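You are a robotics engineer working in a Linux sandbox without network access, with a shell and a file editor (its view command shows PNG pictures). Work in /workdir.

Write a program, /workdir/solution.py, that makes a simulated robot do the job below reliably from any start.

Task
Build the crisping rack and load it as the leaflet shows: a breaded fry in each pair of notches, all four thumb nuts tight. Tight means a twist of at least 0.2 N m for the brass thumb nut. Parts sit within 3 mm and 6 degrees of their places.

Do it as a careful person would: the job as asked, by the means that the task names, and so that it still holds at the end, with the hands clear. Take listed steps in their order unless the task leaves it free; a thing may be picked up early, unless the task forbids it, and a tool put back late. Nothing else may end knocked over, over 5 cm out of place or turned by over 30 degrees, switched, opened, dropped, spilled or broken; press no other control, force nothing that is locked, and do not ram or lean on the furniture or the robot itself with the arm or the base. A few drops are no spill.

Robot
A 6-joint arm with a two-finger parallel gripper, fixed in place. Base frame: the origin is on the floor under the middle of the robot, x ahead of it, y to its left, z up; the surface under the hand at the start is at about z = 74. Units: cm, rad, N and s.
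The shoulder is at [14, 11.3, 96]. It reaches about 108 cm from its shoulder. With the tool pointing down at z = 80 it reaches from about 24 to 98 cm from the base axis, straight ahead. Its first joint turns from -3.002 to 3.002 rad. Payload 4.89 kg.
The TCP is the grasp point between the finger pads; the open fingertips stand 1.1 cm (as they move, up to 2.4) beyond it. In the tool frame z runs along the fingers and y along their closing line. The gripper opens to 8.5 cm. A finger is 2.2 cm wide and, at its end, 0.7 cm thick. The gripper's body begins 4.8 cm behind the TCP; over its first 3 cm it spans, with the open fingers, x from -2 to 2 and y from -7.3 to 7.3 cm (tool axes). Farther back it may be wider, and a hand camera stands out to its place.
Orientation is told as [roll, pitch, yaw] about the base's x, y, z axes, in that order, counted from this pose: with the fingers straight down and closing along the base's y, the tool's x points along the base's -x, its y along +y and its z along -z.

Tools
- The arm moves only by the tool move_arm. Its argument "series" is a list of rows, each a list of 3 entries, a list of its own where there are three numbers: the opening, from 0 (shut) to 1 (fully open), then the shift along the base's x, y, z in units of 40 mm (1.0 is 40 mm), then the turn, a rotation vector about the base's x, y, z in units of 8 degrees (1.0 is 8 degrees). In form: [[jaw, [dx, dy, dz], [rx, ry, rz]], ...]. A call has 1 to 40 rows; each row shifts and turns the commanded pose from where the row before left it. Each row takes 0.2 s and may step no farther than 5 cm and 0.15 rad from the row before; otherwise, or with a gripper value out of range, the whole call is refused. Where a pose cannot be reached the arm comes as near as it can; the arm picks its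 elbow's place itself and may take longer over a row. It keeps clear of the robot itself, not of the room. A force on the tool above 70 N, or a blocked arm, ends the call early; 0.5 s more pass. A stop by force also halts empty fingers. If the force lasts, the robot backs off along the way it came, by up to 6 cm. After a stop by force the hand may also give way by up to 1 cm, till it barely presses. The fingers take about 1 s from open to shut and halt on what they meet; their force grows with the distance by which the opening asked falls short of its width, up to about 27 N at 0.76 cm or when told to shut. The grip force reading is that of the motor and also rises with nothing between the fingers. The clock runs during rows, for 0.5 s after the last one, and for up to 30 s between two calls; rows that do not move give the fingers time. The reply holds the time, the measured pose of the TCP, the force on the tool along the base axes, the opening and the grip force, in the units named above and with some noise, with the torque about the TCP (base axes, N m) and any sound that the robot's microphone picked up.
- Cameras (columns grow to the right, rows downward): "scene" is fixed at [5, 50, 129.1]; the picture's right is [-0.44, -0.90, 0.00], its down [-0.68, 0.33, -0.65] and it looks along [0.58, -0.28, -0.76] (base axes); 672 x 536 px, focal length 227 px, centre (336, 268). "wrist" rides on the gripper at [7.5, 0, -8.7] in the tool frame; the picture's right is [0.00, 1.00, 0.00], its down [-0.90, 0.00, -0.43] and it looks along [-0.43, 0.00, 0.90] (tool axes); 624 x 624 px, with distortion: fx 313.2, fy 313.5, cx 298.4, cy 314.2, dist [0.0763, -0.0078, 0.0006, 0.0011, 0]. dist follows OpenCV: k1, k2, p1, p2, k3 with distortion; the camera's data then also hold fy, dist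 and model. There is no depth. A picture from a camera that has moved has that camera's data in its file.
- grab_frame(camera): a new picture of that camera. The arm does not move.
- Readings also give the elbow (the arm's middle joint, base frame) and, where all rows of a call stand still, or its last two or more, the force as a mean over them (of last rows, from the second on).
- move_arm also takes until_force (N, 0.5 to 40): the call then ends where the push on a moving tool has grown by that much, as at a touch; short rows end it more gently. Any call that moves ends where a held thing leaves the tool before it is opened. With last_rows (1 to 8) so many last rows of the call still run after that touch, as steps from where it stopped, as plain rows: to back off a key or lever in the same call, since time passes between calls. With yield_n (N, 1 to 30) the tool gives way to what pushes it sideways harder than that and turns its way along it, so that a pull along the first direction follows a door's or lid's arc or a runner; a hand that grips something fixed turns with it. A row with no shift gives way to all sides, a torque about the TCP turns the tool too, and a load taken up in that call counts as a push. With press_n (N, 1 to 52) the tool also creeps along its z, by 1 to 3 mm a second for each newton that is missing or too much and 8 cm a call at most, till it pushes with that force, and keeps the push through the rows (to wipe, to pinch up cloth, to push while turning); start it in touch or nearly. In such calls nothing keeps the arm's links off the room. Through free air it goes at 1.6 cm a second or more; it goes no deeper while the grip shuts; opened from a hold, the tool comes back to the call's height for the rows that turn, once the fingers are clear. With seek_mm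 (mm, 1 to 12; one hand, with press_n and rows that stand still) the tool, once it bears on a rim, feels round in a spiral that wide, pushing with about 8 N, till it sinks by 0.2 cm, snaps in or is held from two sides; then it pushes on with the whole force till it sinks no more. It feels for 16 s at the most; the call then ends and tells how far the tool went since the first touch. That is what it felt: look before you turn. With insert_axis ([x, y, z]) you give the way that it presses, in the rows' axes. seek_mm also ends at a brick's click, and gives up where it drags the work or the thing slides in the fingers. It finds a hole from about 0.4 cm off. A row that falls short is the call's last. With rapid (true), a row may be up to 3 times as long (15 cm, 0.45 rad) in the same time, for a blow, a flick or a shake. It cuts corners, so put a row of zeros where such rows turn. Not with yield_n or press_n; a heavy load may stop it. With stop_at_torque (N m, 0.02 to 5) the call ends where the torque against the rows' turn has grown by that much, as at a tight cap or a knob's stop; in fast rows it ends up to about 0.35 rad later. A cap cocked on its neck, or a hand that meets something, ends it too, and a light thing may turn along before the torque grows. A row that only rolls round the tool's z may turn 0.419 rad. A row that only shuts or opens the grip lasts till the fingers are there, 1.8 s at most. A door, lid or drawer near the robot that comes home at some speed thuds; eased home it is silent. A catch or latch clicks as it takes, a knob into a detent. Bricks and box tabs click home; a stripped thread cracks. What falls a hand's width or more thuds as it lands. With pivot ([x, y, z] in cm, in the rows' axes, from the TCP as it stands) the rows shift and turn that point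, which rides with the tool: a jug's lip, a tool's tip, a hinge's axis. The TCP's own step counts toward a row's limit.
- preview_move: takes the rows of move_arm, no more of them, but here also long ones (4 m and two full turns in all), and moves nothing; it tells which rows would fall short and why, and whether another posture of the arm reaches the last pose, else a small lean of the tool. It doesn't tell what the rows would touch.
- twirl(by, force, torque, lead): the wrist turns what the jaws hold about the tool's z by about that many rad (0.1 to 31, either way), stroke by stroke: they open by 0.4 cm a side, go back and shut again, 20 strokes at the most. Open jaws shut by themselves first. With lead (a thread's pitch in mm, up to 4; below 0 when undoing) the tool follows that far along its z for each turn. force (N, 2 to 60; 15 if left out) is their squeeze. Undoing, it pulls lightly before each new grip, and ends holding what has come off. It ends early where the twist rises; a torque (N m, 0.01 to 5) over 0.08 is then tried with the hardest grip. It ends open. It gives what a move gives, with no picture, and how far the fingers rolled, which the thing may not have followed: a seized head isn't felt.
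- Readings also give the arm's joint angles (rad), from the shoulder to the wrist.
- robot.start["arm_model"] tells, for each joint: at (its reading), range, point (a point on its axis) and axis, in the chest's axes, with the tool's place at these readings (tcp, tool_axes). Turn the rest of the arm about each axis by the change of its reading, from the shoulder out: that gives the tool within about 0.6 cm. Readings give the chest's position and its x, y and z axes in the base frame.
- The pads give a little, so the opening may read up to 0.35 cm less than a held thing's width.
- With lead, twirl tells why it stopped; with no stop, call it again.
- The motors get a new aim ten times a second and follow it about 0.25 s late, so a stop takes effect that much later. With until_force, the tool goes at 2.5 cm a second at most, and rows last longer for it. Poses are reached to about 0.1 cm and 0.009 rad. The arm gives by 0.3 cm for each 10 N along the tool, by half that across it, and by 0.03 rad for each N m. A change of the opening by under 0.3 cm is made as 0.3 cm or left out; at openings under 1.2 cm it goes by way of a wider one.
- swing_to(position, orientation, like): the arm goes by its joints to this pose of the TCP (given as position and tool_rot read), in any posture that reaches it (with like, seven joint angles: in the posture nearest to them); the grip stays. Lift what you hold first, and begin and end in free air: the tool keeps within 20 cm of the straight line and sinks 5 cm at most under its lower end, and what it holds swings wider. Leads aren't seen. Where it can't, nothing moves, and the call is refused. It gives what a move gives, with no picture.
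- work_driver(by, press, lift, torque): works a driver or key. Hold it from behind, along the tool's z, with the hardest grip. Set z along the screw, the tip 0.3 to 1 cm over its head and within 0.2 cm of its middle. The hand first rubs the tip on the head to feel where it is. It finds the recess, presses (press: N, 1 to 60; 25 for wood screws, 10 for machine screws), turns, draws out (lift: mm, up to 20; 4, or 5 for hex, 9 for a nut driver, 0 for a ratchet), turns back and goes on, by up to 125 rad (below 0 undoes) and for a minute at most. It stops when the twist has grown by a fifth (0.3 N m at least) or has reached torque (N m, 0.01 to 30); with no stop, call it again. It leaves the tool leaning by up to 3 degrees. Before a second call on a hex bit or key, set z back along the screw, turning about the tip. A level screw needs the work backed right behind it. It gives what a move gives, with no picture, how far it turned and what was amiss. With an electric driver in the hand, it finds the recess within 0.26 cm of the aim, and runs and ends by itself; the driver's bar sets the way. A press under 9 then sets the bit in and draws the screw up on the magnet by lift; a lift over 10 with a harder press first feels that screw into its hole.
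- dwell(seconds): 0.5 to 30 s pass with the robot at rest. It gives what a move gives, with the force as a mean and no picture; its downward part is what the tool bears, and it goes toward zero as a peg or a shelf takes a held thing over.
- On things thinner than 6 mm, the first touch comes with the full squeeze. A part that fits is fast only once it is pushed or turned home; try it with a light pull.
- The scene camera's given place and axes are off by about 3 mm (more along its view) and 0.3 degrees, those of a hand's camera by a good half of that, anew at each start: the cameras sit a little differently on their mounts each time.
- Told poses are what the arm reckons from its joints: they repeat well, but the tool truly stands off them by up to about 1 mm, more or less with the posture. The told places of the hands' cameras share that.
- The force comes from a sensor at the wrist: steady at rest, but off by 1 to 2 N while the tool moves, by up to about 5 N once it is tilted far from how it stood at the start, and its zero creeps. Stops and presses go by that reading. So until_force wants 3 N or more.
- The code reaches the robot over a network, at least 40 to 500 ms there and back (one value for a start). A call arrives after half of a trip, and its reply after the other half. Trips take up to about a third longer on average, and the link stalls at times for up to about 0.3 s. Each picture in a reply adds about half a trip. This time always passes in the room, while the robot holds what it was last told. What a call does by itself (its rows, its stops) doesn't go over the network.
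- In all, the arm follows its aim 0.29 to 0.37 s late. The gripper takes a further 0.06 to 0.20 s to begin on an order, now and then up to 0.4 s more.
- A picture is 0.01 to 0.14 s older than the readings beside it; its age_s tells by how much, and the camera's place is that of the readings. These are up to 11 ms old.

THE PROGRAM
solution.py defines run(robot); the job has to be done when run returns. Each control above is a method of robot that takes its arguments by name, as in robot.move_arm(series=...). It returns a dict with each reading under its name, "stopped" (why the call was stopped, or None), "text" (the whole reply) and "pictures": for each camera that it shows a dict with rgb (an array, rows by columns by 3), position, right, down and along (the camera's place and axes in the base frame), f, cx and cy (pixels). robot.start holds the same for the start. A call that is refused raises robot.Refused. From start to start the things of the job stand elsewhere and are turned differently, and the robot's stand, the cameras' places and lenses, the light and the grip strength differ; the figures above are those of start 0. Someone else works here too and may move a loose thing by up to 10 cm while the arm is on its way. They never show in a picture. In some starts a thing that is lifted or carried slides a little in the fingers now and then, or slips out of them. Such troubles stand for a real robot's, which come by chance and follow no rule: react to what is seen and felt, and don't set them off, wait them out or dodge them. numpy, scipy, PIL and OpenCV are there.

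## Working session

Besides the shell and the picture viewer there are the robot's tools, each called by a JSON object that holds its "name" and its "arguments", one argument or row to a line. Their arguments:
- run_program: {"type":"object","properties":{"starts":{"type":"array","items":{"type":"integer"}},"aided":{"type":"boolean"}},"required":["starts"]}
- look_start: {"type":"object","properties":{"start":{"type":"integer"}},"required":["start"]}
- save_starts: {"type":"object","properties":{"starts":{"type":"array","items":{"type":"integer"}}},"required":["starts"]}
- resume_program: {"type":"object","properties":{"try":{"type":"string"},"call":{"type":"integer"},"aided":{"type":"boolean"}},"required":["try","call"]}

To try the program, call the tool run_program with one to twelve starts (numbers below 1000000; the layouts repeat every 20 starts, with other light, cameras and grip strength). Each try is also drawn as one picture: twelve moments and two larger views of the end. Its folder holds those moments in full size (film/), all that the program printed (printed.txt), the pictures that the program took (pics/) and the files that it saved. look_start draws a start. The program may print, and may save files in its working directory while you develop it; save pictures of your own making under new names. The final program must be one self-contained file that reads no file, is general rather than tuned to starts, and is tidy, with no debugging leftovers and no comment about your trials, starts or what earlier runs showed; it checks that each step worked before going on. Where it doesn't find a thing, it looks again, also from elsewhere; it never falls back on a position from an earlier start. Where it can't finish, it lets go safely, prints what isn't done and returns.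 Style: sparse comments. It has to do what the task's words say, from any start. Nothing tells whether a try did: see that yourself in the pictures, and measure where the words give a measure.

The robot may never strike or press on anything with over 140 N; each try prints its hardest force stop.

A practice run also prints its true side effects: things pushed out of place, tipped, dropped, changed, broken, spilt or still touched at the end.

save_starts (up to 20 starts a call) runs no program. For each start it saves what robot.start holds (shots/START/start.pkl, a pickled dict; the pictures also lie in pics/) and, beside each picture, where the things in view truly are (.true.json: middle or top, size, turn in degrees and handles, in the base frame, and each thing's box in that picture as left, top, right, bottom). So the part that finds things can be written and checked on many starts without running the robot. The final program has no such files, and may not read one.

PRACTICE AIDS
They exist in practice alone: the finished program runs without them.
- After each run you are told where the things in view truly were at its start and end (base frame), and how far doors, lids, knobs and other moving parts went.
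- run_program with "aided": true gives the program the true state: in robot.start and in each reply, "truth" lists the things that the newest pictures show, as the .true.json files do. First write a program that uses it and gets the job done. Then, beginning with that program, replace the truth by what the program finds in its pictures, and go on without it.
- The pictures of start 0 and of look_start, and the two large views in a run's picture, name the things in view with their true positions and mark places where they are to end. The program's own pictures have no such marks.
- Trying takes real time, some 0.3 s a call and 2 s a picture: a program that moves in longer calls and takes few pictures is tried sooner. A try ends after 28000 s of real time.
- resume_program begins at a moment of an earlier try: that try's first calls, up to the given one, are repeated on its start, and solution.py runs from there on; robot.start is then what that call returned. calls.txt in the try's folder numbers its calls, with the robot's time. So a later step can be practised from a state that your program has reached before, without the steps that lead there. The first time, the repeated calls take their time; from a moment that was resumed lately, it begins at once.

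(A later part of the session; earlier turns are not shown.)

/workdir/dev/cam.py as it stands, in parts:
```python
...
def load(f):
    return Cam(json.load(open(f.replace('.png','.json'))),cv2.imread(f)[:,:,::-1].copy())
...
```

View /workdir/dev/a.png

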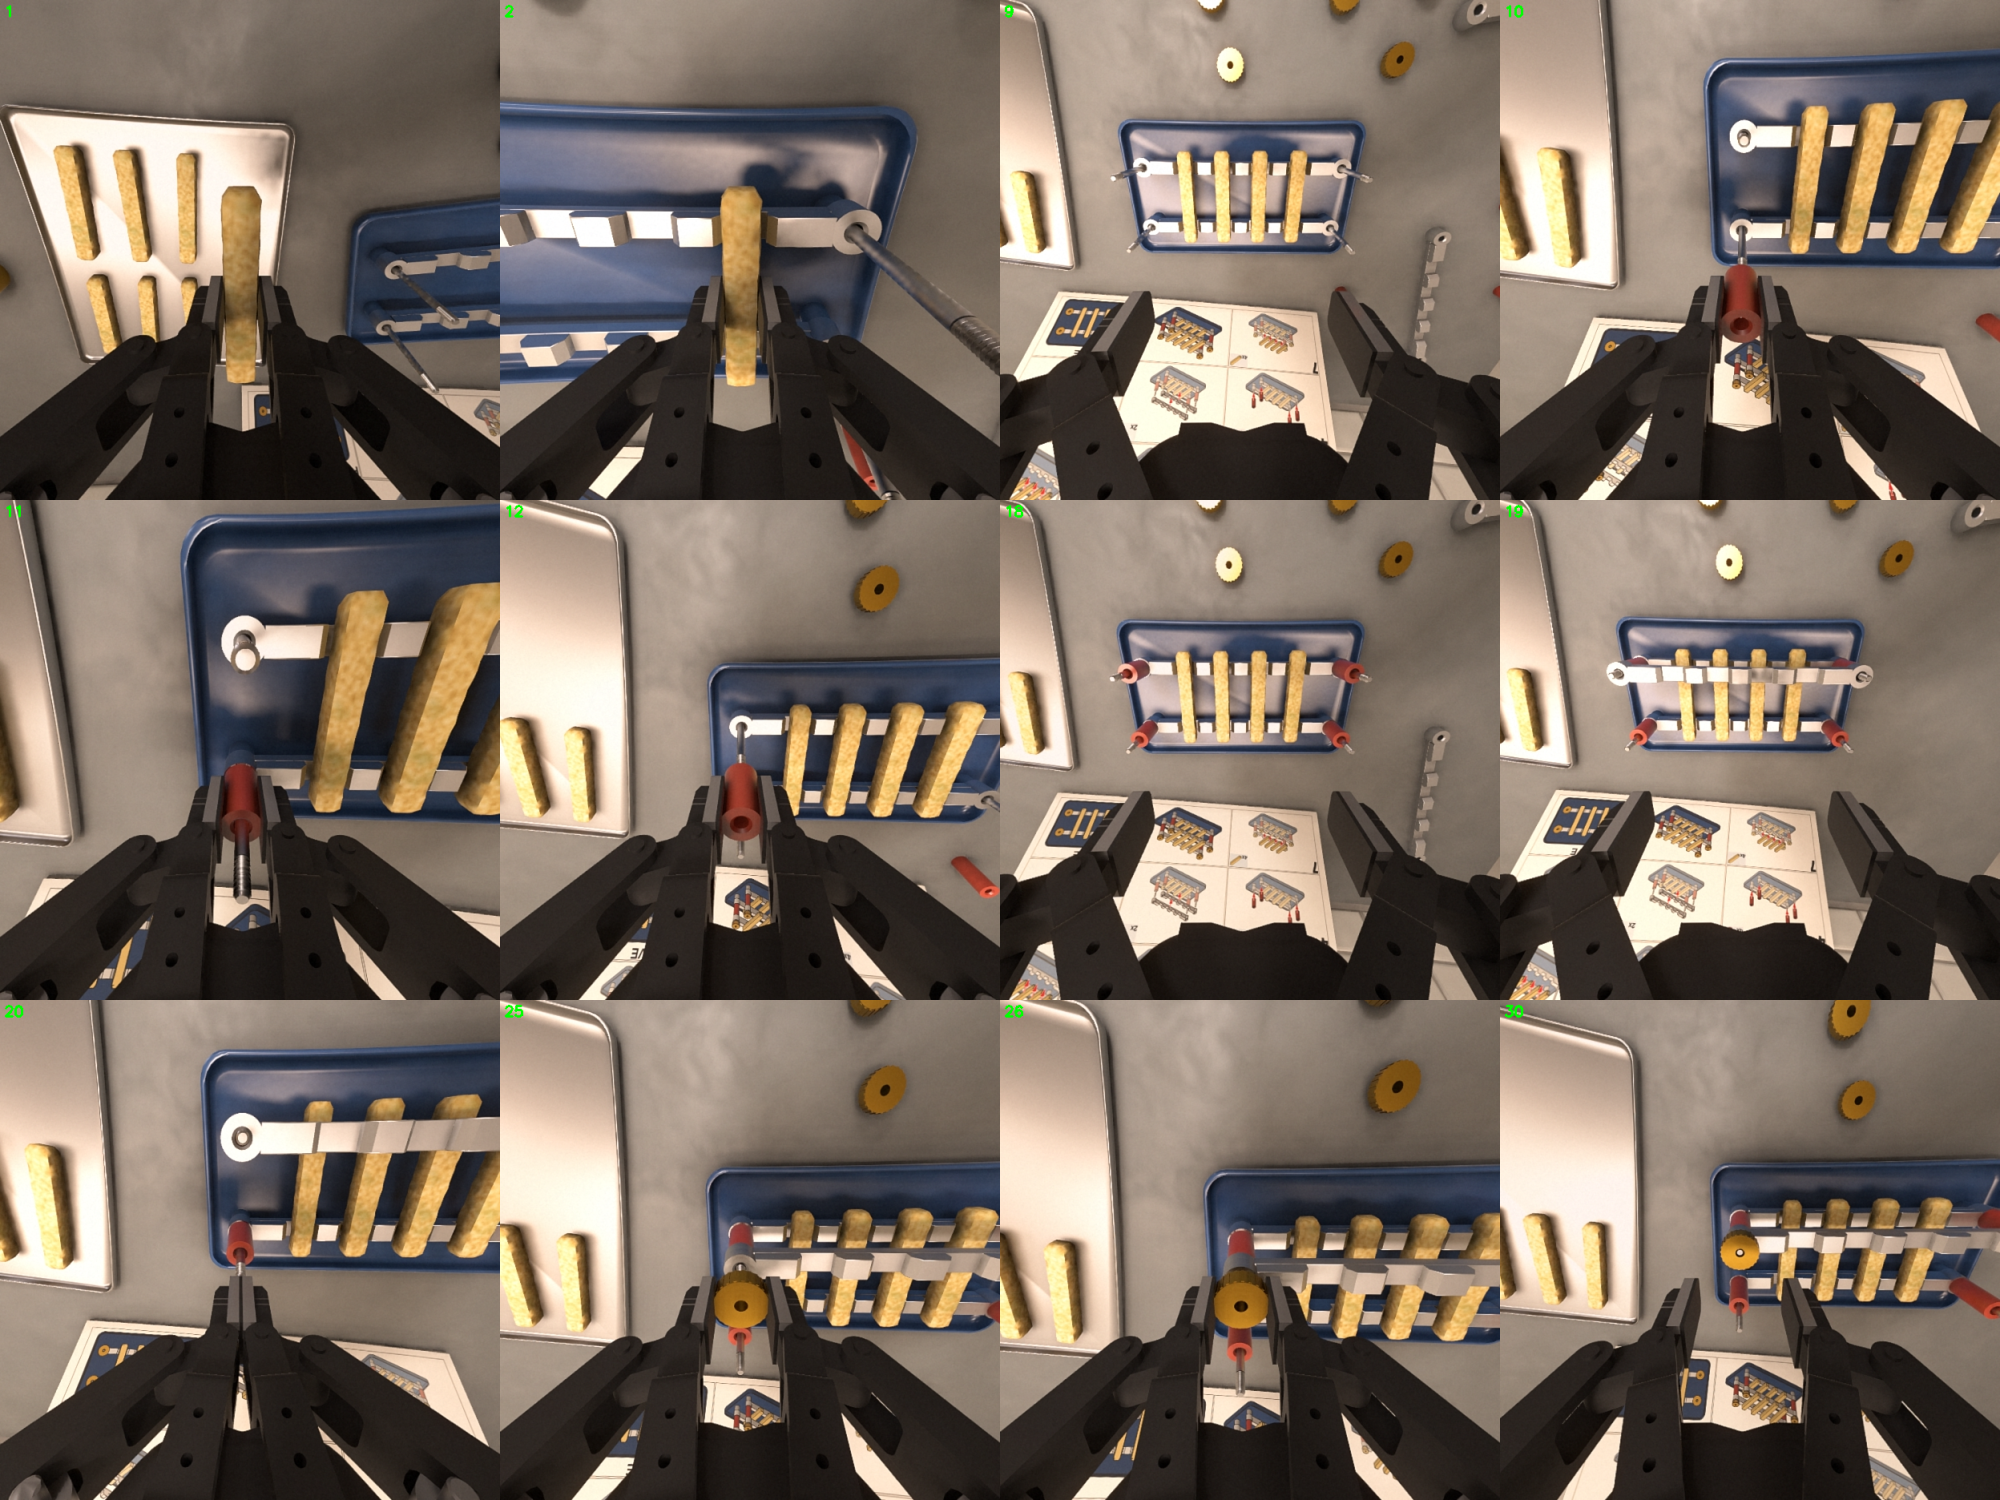

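```bash
cd /workdir; python3 - <<'E'
import pickle,cv2,numpy as np
ims=[]
for i in range(20):
    im=pickle.load(open(f'shots/{i}/start.pkl','rb'))['pictures']['wrist']['rgb'][:440,:,::-1].copy()
    cv2.putText(im,str(i),(5,25),0,.9,(0,255,0),2); ims.append(cv2.resize(im,(500,352),interpolation=cv2.INTER_AREA))
cv2.imwrite('dev/a.jpg',np.vstack([np.hstack(ims[i:i+4]) for i in range(0,20,4)]))
for i in range(0,20,4):
    w=pickle.load(open(f'shots/{i}/start.pkl','rb'))['pictures']['wrist']; print({k:w[k] for k in ('f','fy','cx','cy','dist')})
E
```

```text
{'f': 313.2, 'fy': 313.5, 'cx': 298.4, 'cy': 314.2, 'dist': array([ 0.0763, -0.0078,  0.0006,  0.0011,  0.    ])}
{'f': 313.2, 'fy': 313.5, 'cx': 298.4, 'cy': 314.2, 'dist': array([ 0.0763, -0.0078,  0.0006,  0.0011,  0.    ])}
{'f': 313.2, 'fy': 313.5, 'cx': 298.4, 'cy': 314.2, 'dist': array([ 0.0763, -0.0078,  0.0006,  0.0011,  0.    ])}
{'f': 313.2, 'fy': 313.5, 'cx': 298.4, 'cy': 314.2, 'dist': array([ 0.0763, -0.0078,  0.0006,  0.0011,  0.    ])}
{'f': 313.2, 'fy': 313.5, 'cx': 298.4, 'cy': 314.2, 'dist': array([ 0.0763, -0.0078,  0.0006,  0.0011,  0.    ])}
```

View /workdir/dev/a.jpg

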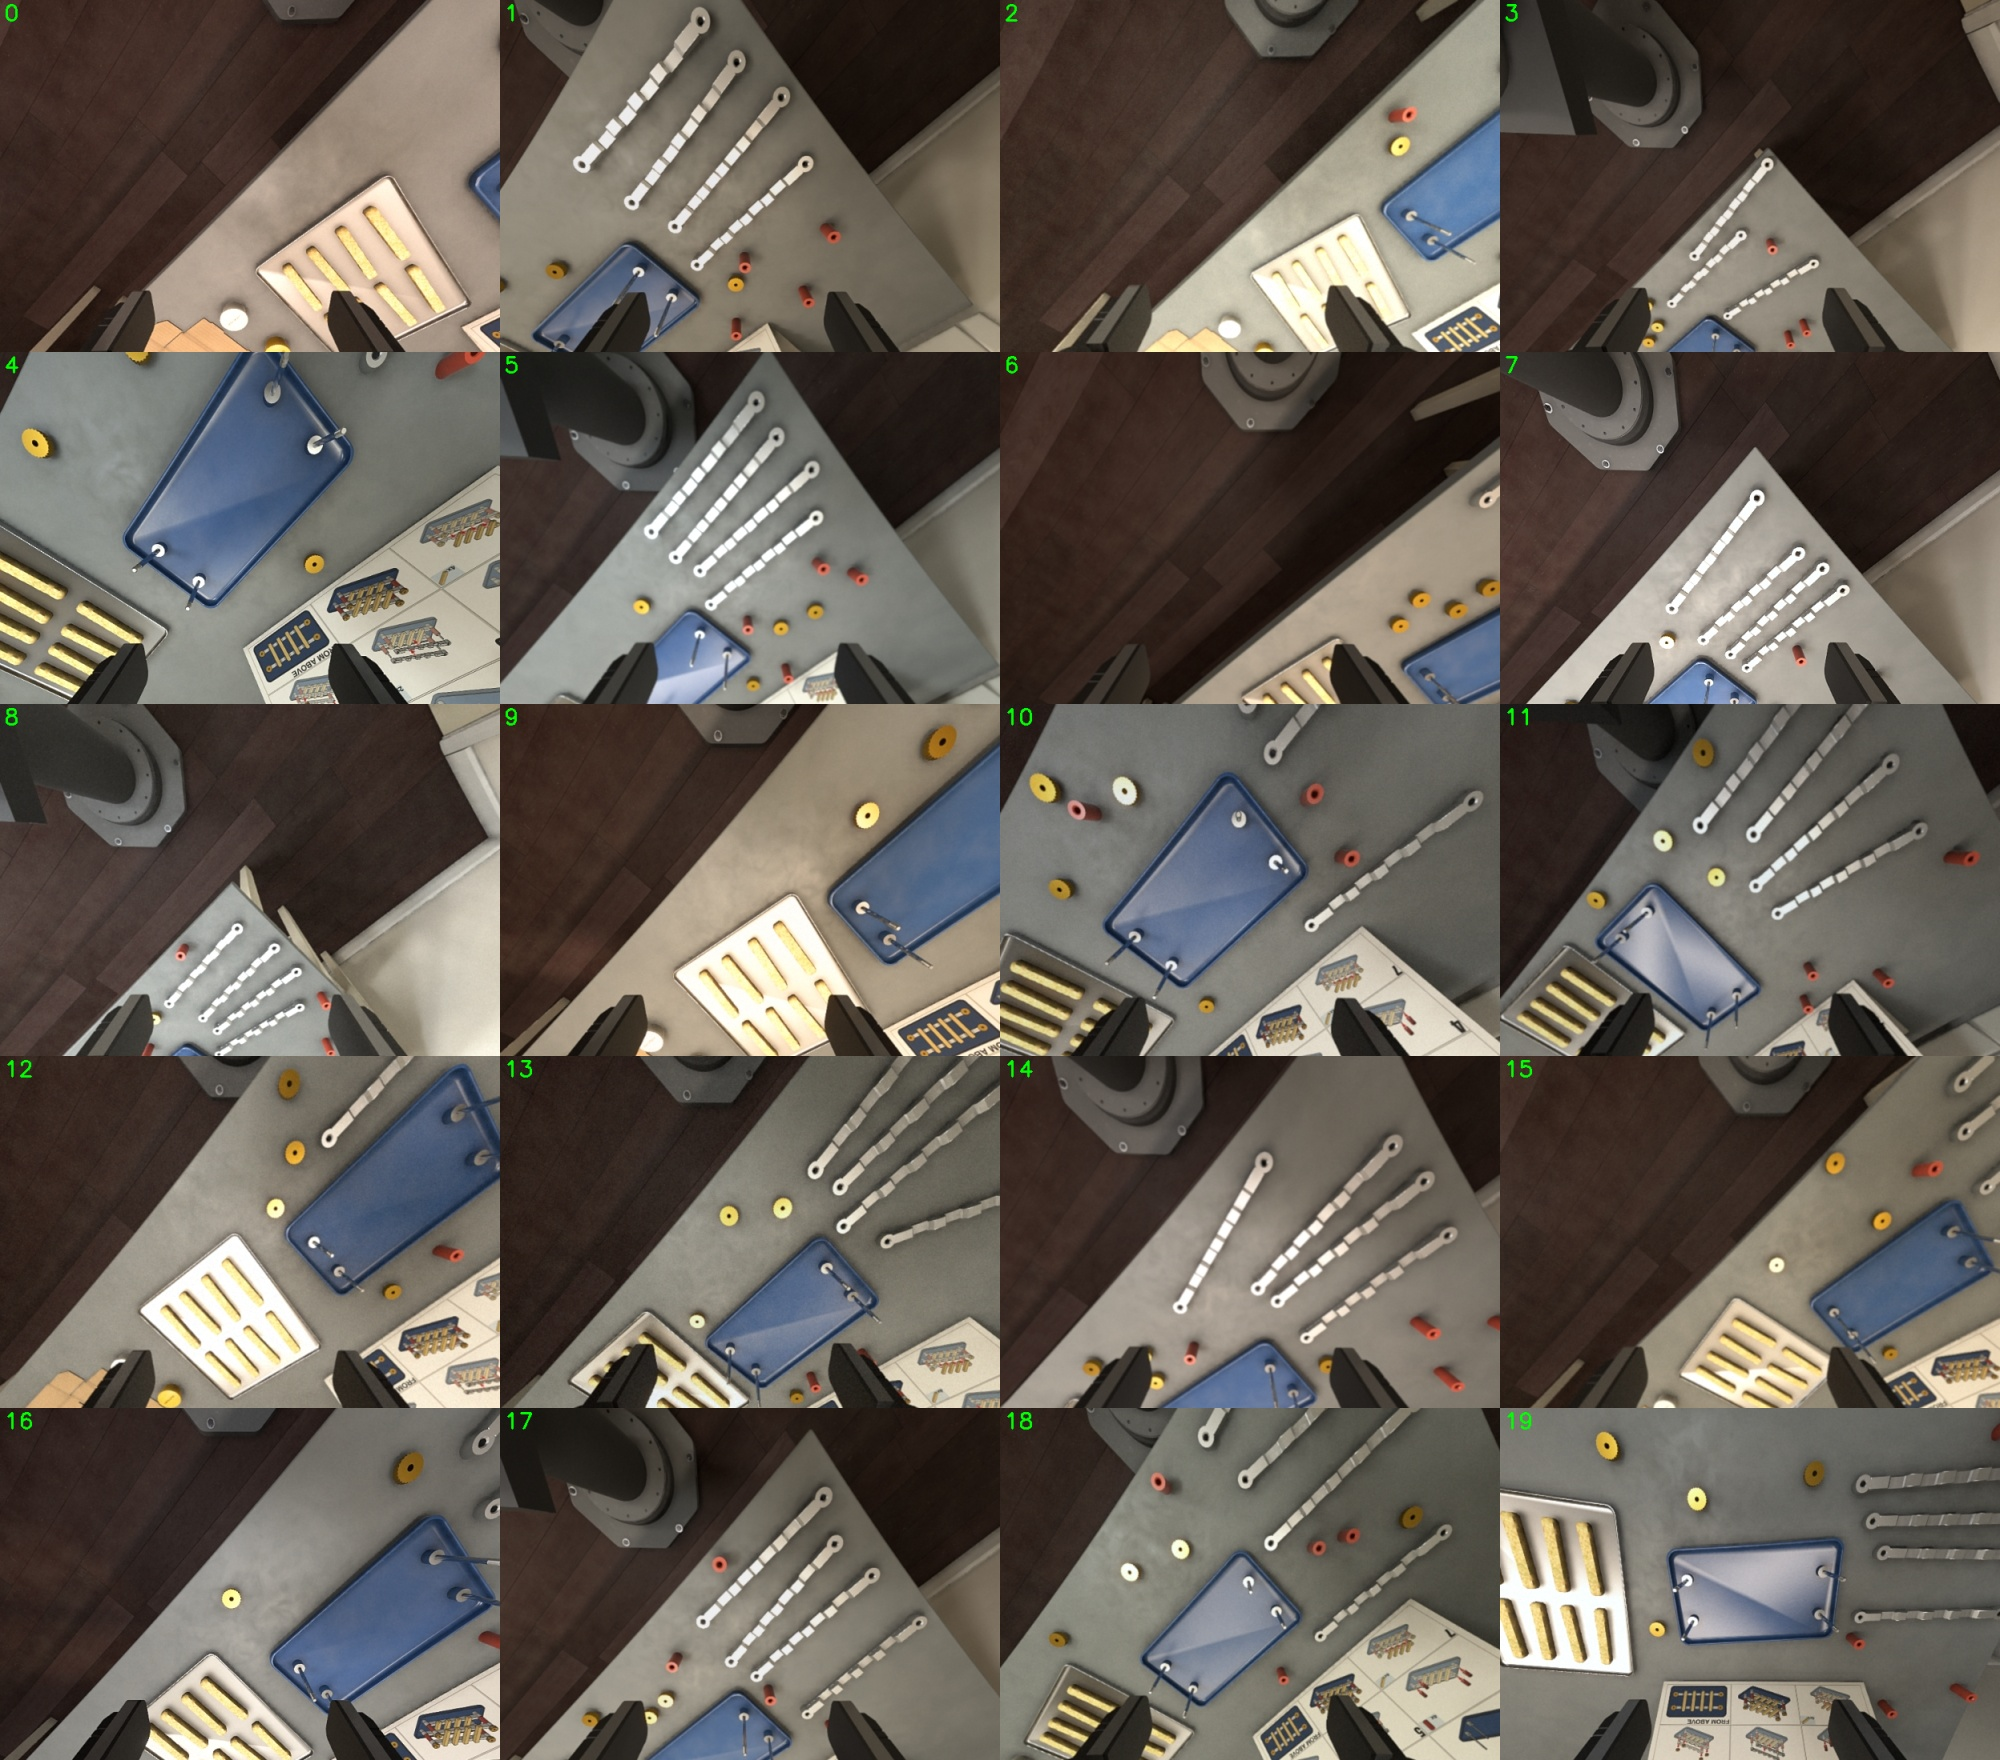

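```bash
cd /workdir; cat > dev/p1_head.py <<'E'
"""Builds the crisping rack and loads it. Units: cm, rad, N. Poses are 4 x 4 matrices."""
import itertools

import cv2
import numpy as np
from scipy.spatial import cKDTree
from scipy.spatial.transform import Rotation

TABLE = 74.0
UP = np.array([0.0, 0.0, 1.0])
FINGERS_DOWN = np.diag([-1.0, 1.0, -1.0])
FULL_GAP = 8.5


class Trouble(Exception):
    pass


def pose(p=(0, 0, 0), yaw=0.0, pitch=0.0, roll=0.0):
    T = np.eye(4)
    T[:3, :3] = Rotation.from_euler("xyz", [roll, pitch, yaw]).as_matrix()
    T[:3, 3] = p
    return T


def tool_pose(p, yaw, lean=0.0):
    """The hand camera looks towards yaw; a positive lean points the fingers that way too."""
    T = pose(p, yaw, -lean)
    T[:3, :3] = T[:3, :3] @ FINGERS_DOWN
    return T


def nudge(v):
    T = np.eye(4)
    T[:3, :3] = Rotation.from_rotvec(v[3:]).as_matrix()
    T[:3, 3] = v[:3]
    return T


def shifted(T, d):
    T = T.copy()
    T[:3, 3] += d
    return T


def at_height(T, z):
    return shifted(T, UP * (z - T[2, 3]))


def apply(T, points):
    return np.asarray(points, float) @ T[:3, :3].T + T[:3, 3]


def inv(T):
    return np.linalg.inv(T)


def unit(v):
    return v / np.maximum(np.linalg.norm(v, axis=-1, keepdims=True), 1e-9)


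def heading(a):
    return np.array([np.cos(a), np.sin(a), 0.0])


def wrap(a, period=2 * np.pi):
    return (a + period / 2) % period - period / 2


def yaw_of(T):
    """The turn about the vertical, read from the y axis, which leaning leaves alone."""
    return np.arctan2(-T[0, 1], T[1, 1])


def apart(a, b):
    return float(np.hypot(a[0] - b[0], a[1] - b[1]))


def tip_reach(gap):
    """How far the fingertips stand beyond the TCP."""
    return float(np.interp(gap, [2.5, 3.4, 5.1, 7.0, 8.5], [2.42, 2.36, 2.12, 1.65, 1.12]))
E
cat > dev/p3_arm.py <<'E'


class Arm:
    """Turns poses into rows, and keeps track of the commanded pose."""

    def __init__(self, robot):
        self.robot = robot
        self.reply = robot.start
        model = robot.start["arm_model"]
        joints = np.array(model["point"]) + robot.start["chest position"]
        self.hub = joints[0]
        self.side = abs((joints[5] - joints[0]) @ model["axis"][1])
        plane = joints - np.outer(joints @ model["axis"][1], model["axis"][1])
        self.upper, self.fore, self.link = (np.linalg.norm(plane[b] - plane[a]) for a, b in ((1, 3), (3, 4), (5, 6)))
        self.stem = np.linalg.norm(joints[6] - robot.start["position"]) + 10.0
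        self.link = 10.0
        self.opening = self.gap
        self.forget()

    @property
    def gap(self):
        return self.reply["finger_gap"]

    @property
    def measured(self):
        roll, pitch, yaw = self.reply["tool_rot"]
        T = pose(self.reply["position"], yaw, pitch, roll)
        T[:3, :3] = T[:3, :3] @ FINGERS_DOWN
        return T

    @property
    def dropped(self):
        return "left the tool" in (self.reply["stopped"] or "")

    def forget(self):
        self.aim = self.measured
        self.agreed = 1

    def polar(self, p):
        d = np.asarray(p)[:2] - self.hub[:2]
        return np.hypot(*d), np.arctan2(d[1], d[0])

    def swing(self, T):
        """The first joint's angle at this pose, and the wrist's place."""
        wrist = T[:3, 3] - T[:3, 2] * self.stem
        r, azimuth = self.polar(wrist)
        return azimuth - np.arcsin(min(1.0, self.side / max(r, 1e-6))), wrist

    def roll(self, T):
        return wrap(yaw_of(T) - self.swing(T)[0])

    def slack(self, T):
        """How far inside its reach the arm is at this pose; below zero it is outside."""
        turn, wrist = self.swing(T)
        link = unit(np.cross(T[:3, 2], heading(turn + np.pi / 2)))
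        d = wrist - self.link * link - self.hub
        stretch = np.hypot(d @ heading(turn), d[2])
        return min(self.upper + self.fore - 0.3 - stretch, self.polar(T[:3, 3])[0] - 25.0,
                   self.polar(wrist)[0] - 25.0, 20.0 * (2.95 - abs(self.roll(T))))

    def between(self, A, B, shares):
        """Poses on the straight way from A to B, turning the way that the last joint allows."""
        turn = self.roll(B) - self.roll(A) + wrap(self.swing(B)[0] - self.swing(A)[0])
        a, b = (pose(yaw=-yaw_of(T))[:3, :3] @ T[:3, :3] for T in (A, B))
        tilt = Rotation.from_matrix(b @ a.T).as_rotvec()
        way = []
        for s in shares:
            T = pose(A[:3, 3] + s * (B[:3, 3] - A[:3, 3]), yaw_of(A) + s * turn)
            T[:3, :3] = T[:3, :3] @ Rotation.from_rotvec(s * tilt).as_matrix() @ a
            way.append(T)
        return way, abs(turn) + np.linalg.norm(tilt)

    def leg(self, A, B, step):
        turn = self.between(A, B, [])[1]
        rows = max(np.linalg.norm(B[:3, 3] - A[:3, 3]) / step, turn / 0.13)
        if rows <= 2 or step < 1:
            n = max(1, int(np.ceil(rows)))
            return self.between(A, B, np.arange(1, n + 1) / n)[0]
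        pace = np.array([0.4] + [1.0] * int(np.ceil(rows - 0.8)) + [0.4])
        return self.between(A, B, np.cumsum(pace) / pace.sum())[0]

    def series(self, start, way):
        rows = []
        for A, B in zip([start] + way, way):
            turn = Rotation.from_matrix(B[:3, :3] @ A[:3, :3].T).as_rotvec()
            rows.append([min(1.0, self.opening / FULL_GAP), ((B[:3, 3] - A[:3, 3]) / 4).tolist(),
                         (turn / np.radians(8)).tolist()])
        return rows

    def move(self, *goals, step=4.0, opening=None, rest=0, **options):
        """Goes through the goals; tells whether it got to the last."""
        if opening is not None:
            self.opening = opening
        way = []
        for goal in goals:
            way += self.leg(way[-1] if way else self.aim, goal, step)
        way += [way[-1] if way else self.aim] * rest
        for k in range(0, len(way), 40):
            part = way[k:k + 40]
            start = self.aim
            self.reply = self.robot.move_arm(series=self.series(start, part), **options)
            miss = self.measured[:3, 3] - part[-1][:3, 3]
            twist = Rotation.from_matrix(self.measured[:3, :3] @ part[-1][:3, :3].T).as_rotvec()
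            stopped = self.reply["stopped"]
            if stopped and "on the row's line" in stopped and len(goals) == 1:
                line = unit(part[-1][:3, 3] - start[:3, 3])
                self.aim = shifted(part[-1], line * (miss @ line))
                return False
            if stopped or "short" in self.reply["text"] or np.linalg.norm(miss) > 0.8 or np.linalg.norm(twist) > 0.05:
                self.forget()
                return False
            self.aim = part[-1]
            if not options and np.linalg.norm(miss) < 0.3 and goals:
                # Readings scatter about the commanded pose, so their running mean tells it.
                self.agreed = min(self.agreed + 1, 8)
                self.aim = shifted(self.aim, miss / self.agreed)
                self.aim[:3, :3] = Rotation.from_rotvec(twist / self.agreed).as_matrix() @ self.aim[:3, :3]
        return True

    def grip(self, opening):
        self.move(opening=opening, rest=3)
        return self.gap
E
cat > dev/collect.py <<'E'

def run(robot):
    import json
    arm=Arm(robot)
    print(arm.hub,arm.side,arm.upper,arm.fore,arm.link,arm.stem)
    T=robot.start['truth']; json.dump(T,open('truth.json','w'))
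    C=np.array([t for t in T if t['name']=='drip pan'][0]['centre'])*[1,1,0]
    r,a=arm.polar(C)
    def spot(da,rr,z,dy):
        while True:
            P=tool_pose(arm.hub*[1,1,0]+rr*heading(a+np.radians(da))+UP*z,a+np.radians(da+dy))
            if arm.slack(P)>0.5 or rr<40: return P
            rr-=1
    for s in [(0,r,108,0),(0,r,101,90),(0,r,104,150),(0,r,101,-110),(-22,r+10,108,0),(-22,r-10,108,0),(25,r-12,108,0),(25,r+10,108,0),(0,r,92,0)]:
        P=spot(*s)
        if s[2]<100: arm.move(at_height(P,106))
        ok=arm.move(P,rest=1); robot.grab_frame(camera='wrist')
        print(s,ok,round(arm.slack(P),1),(arm.measured[:3,3]-P[:3,3]).round(2),round(wrap(yaw_of(arm.measured)-yaw_of(P)),3),arm.reply['joint angles'],round(arm.roll(P),3),arm.reply['stopped'])
E
cat dev/p1_head.py dev/p3_arm.py dev/collect.py > solution.py; python3 -c "
import solution,pickle
class R: start=pickle.load(open('shots/0/start.pkl','rb'))
a=solution.Arm(R)
print(a.hub,a.side,a.upper,a.fore,a.link,a.stem,a.roll(a.measured),a.swing(a.measured))
for x,z in ((96,90),(100,77),(100,90),(104,77)): print(a.slack(solution.tool_pose([x,0,z],0.8)),a.slack(solution.tool_pose([x,0,z],0,0.5)))
"
```

```text
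[6.000e+00 1.000e-02 9.599e+01] 13.400268 42.498823605481405 39.19318976642956 10.0 24.180017630454476 0.6161982889848501 (np.float64(-0.6161982889848502), array([ 60.52      , -22.18      , 128.30001763]))
0.3280054695345882 12.144372491128607
-1.809970581181048 8.840394004861494
-3.6168719996923784 8.129803916904919
-5.842032905806292 4.788705207656037
```

```bash
cd /workdir; python3 - <<'E'
s=open('dev/p3_arm.py').read()
a=s.index('        joints = np.array(model["point"])'); b=s.index('        self.opening = self.gap')
s=s[:a]+'''        joints, axes = np.array(model["point"]), np.array(model["axis"])
        self.hub = joints[0] + robot.start["chest position"]
        self.side = abs((joints[5] - joints[0]) @ axes[1])
        flat = joints - np.outer(joints @ axes[1], axes[1])
        self.span = np.linalg.norm(flat[3] - flat[1]) + np.linalg.norm(flat[4] - flat[3])
        self.link = abs((joints[6] - joints[5]) @ axes[5])
        self.stem = abs((model["tcp"] - joints[5]) @ axes[6])
'''+s[b:]
s=s.replace('self.upper + self.fore - 0.3 - stretch','self.span - 1.5 - stretch')
open('dev/p3_arm.py','w').write(s)
s=open('dev/collect.py').read().replace('arm.upper,arm.fore','arm.span'); open('dev/collect.py','w').write(s)
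E
cat dev/p1_head.py dev/p3_arm.py dev/collect.py > solution.py
```

```text
(no output)
```

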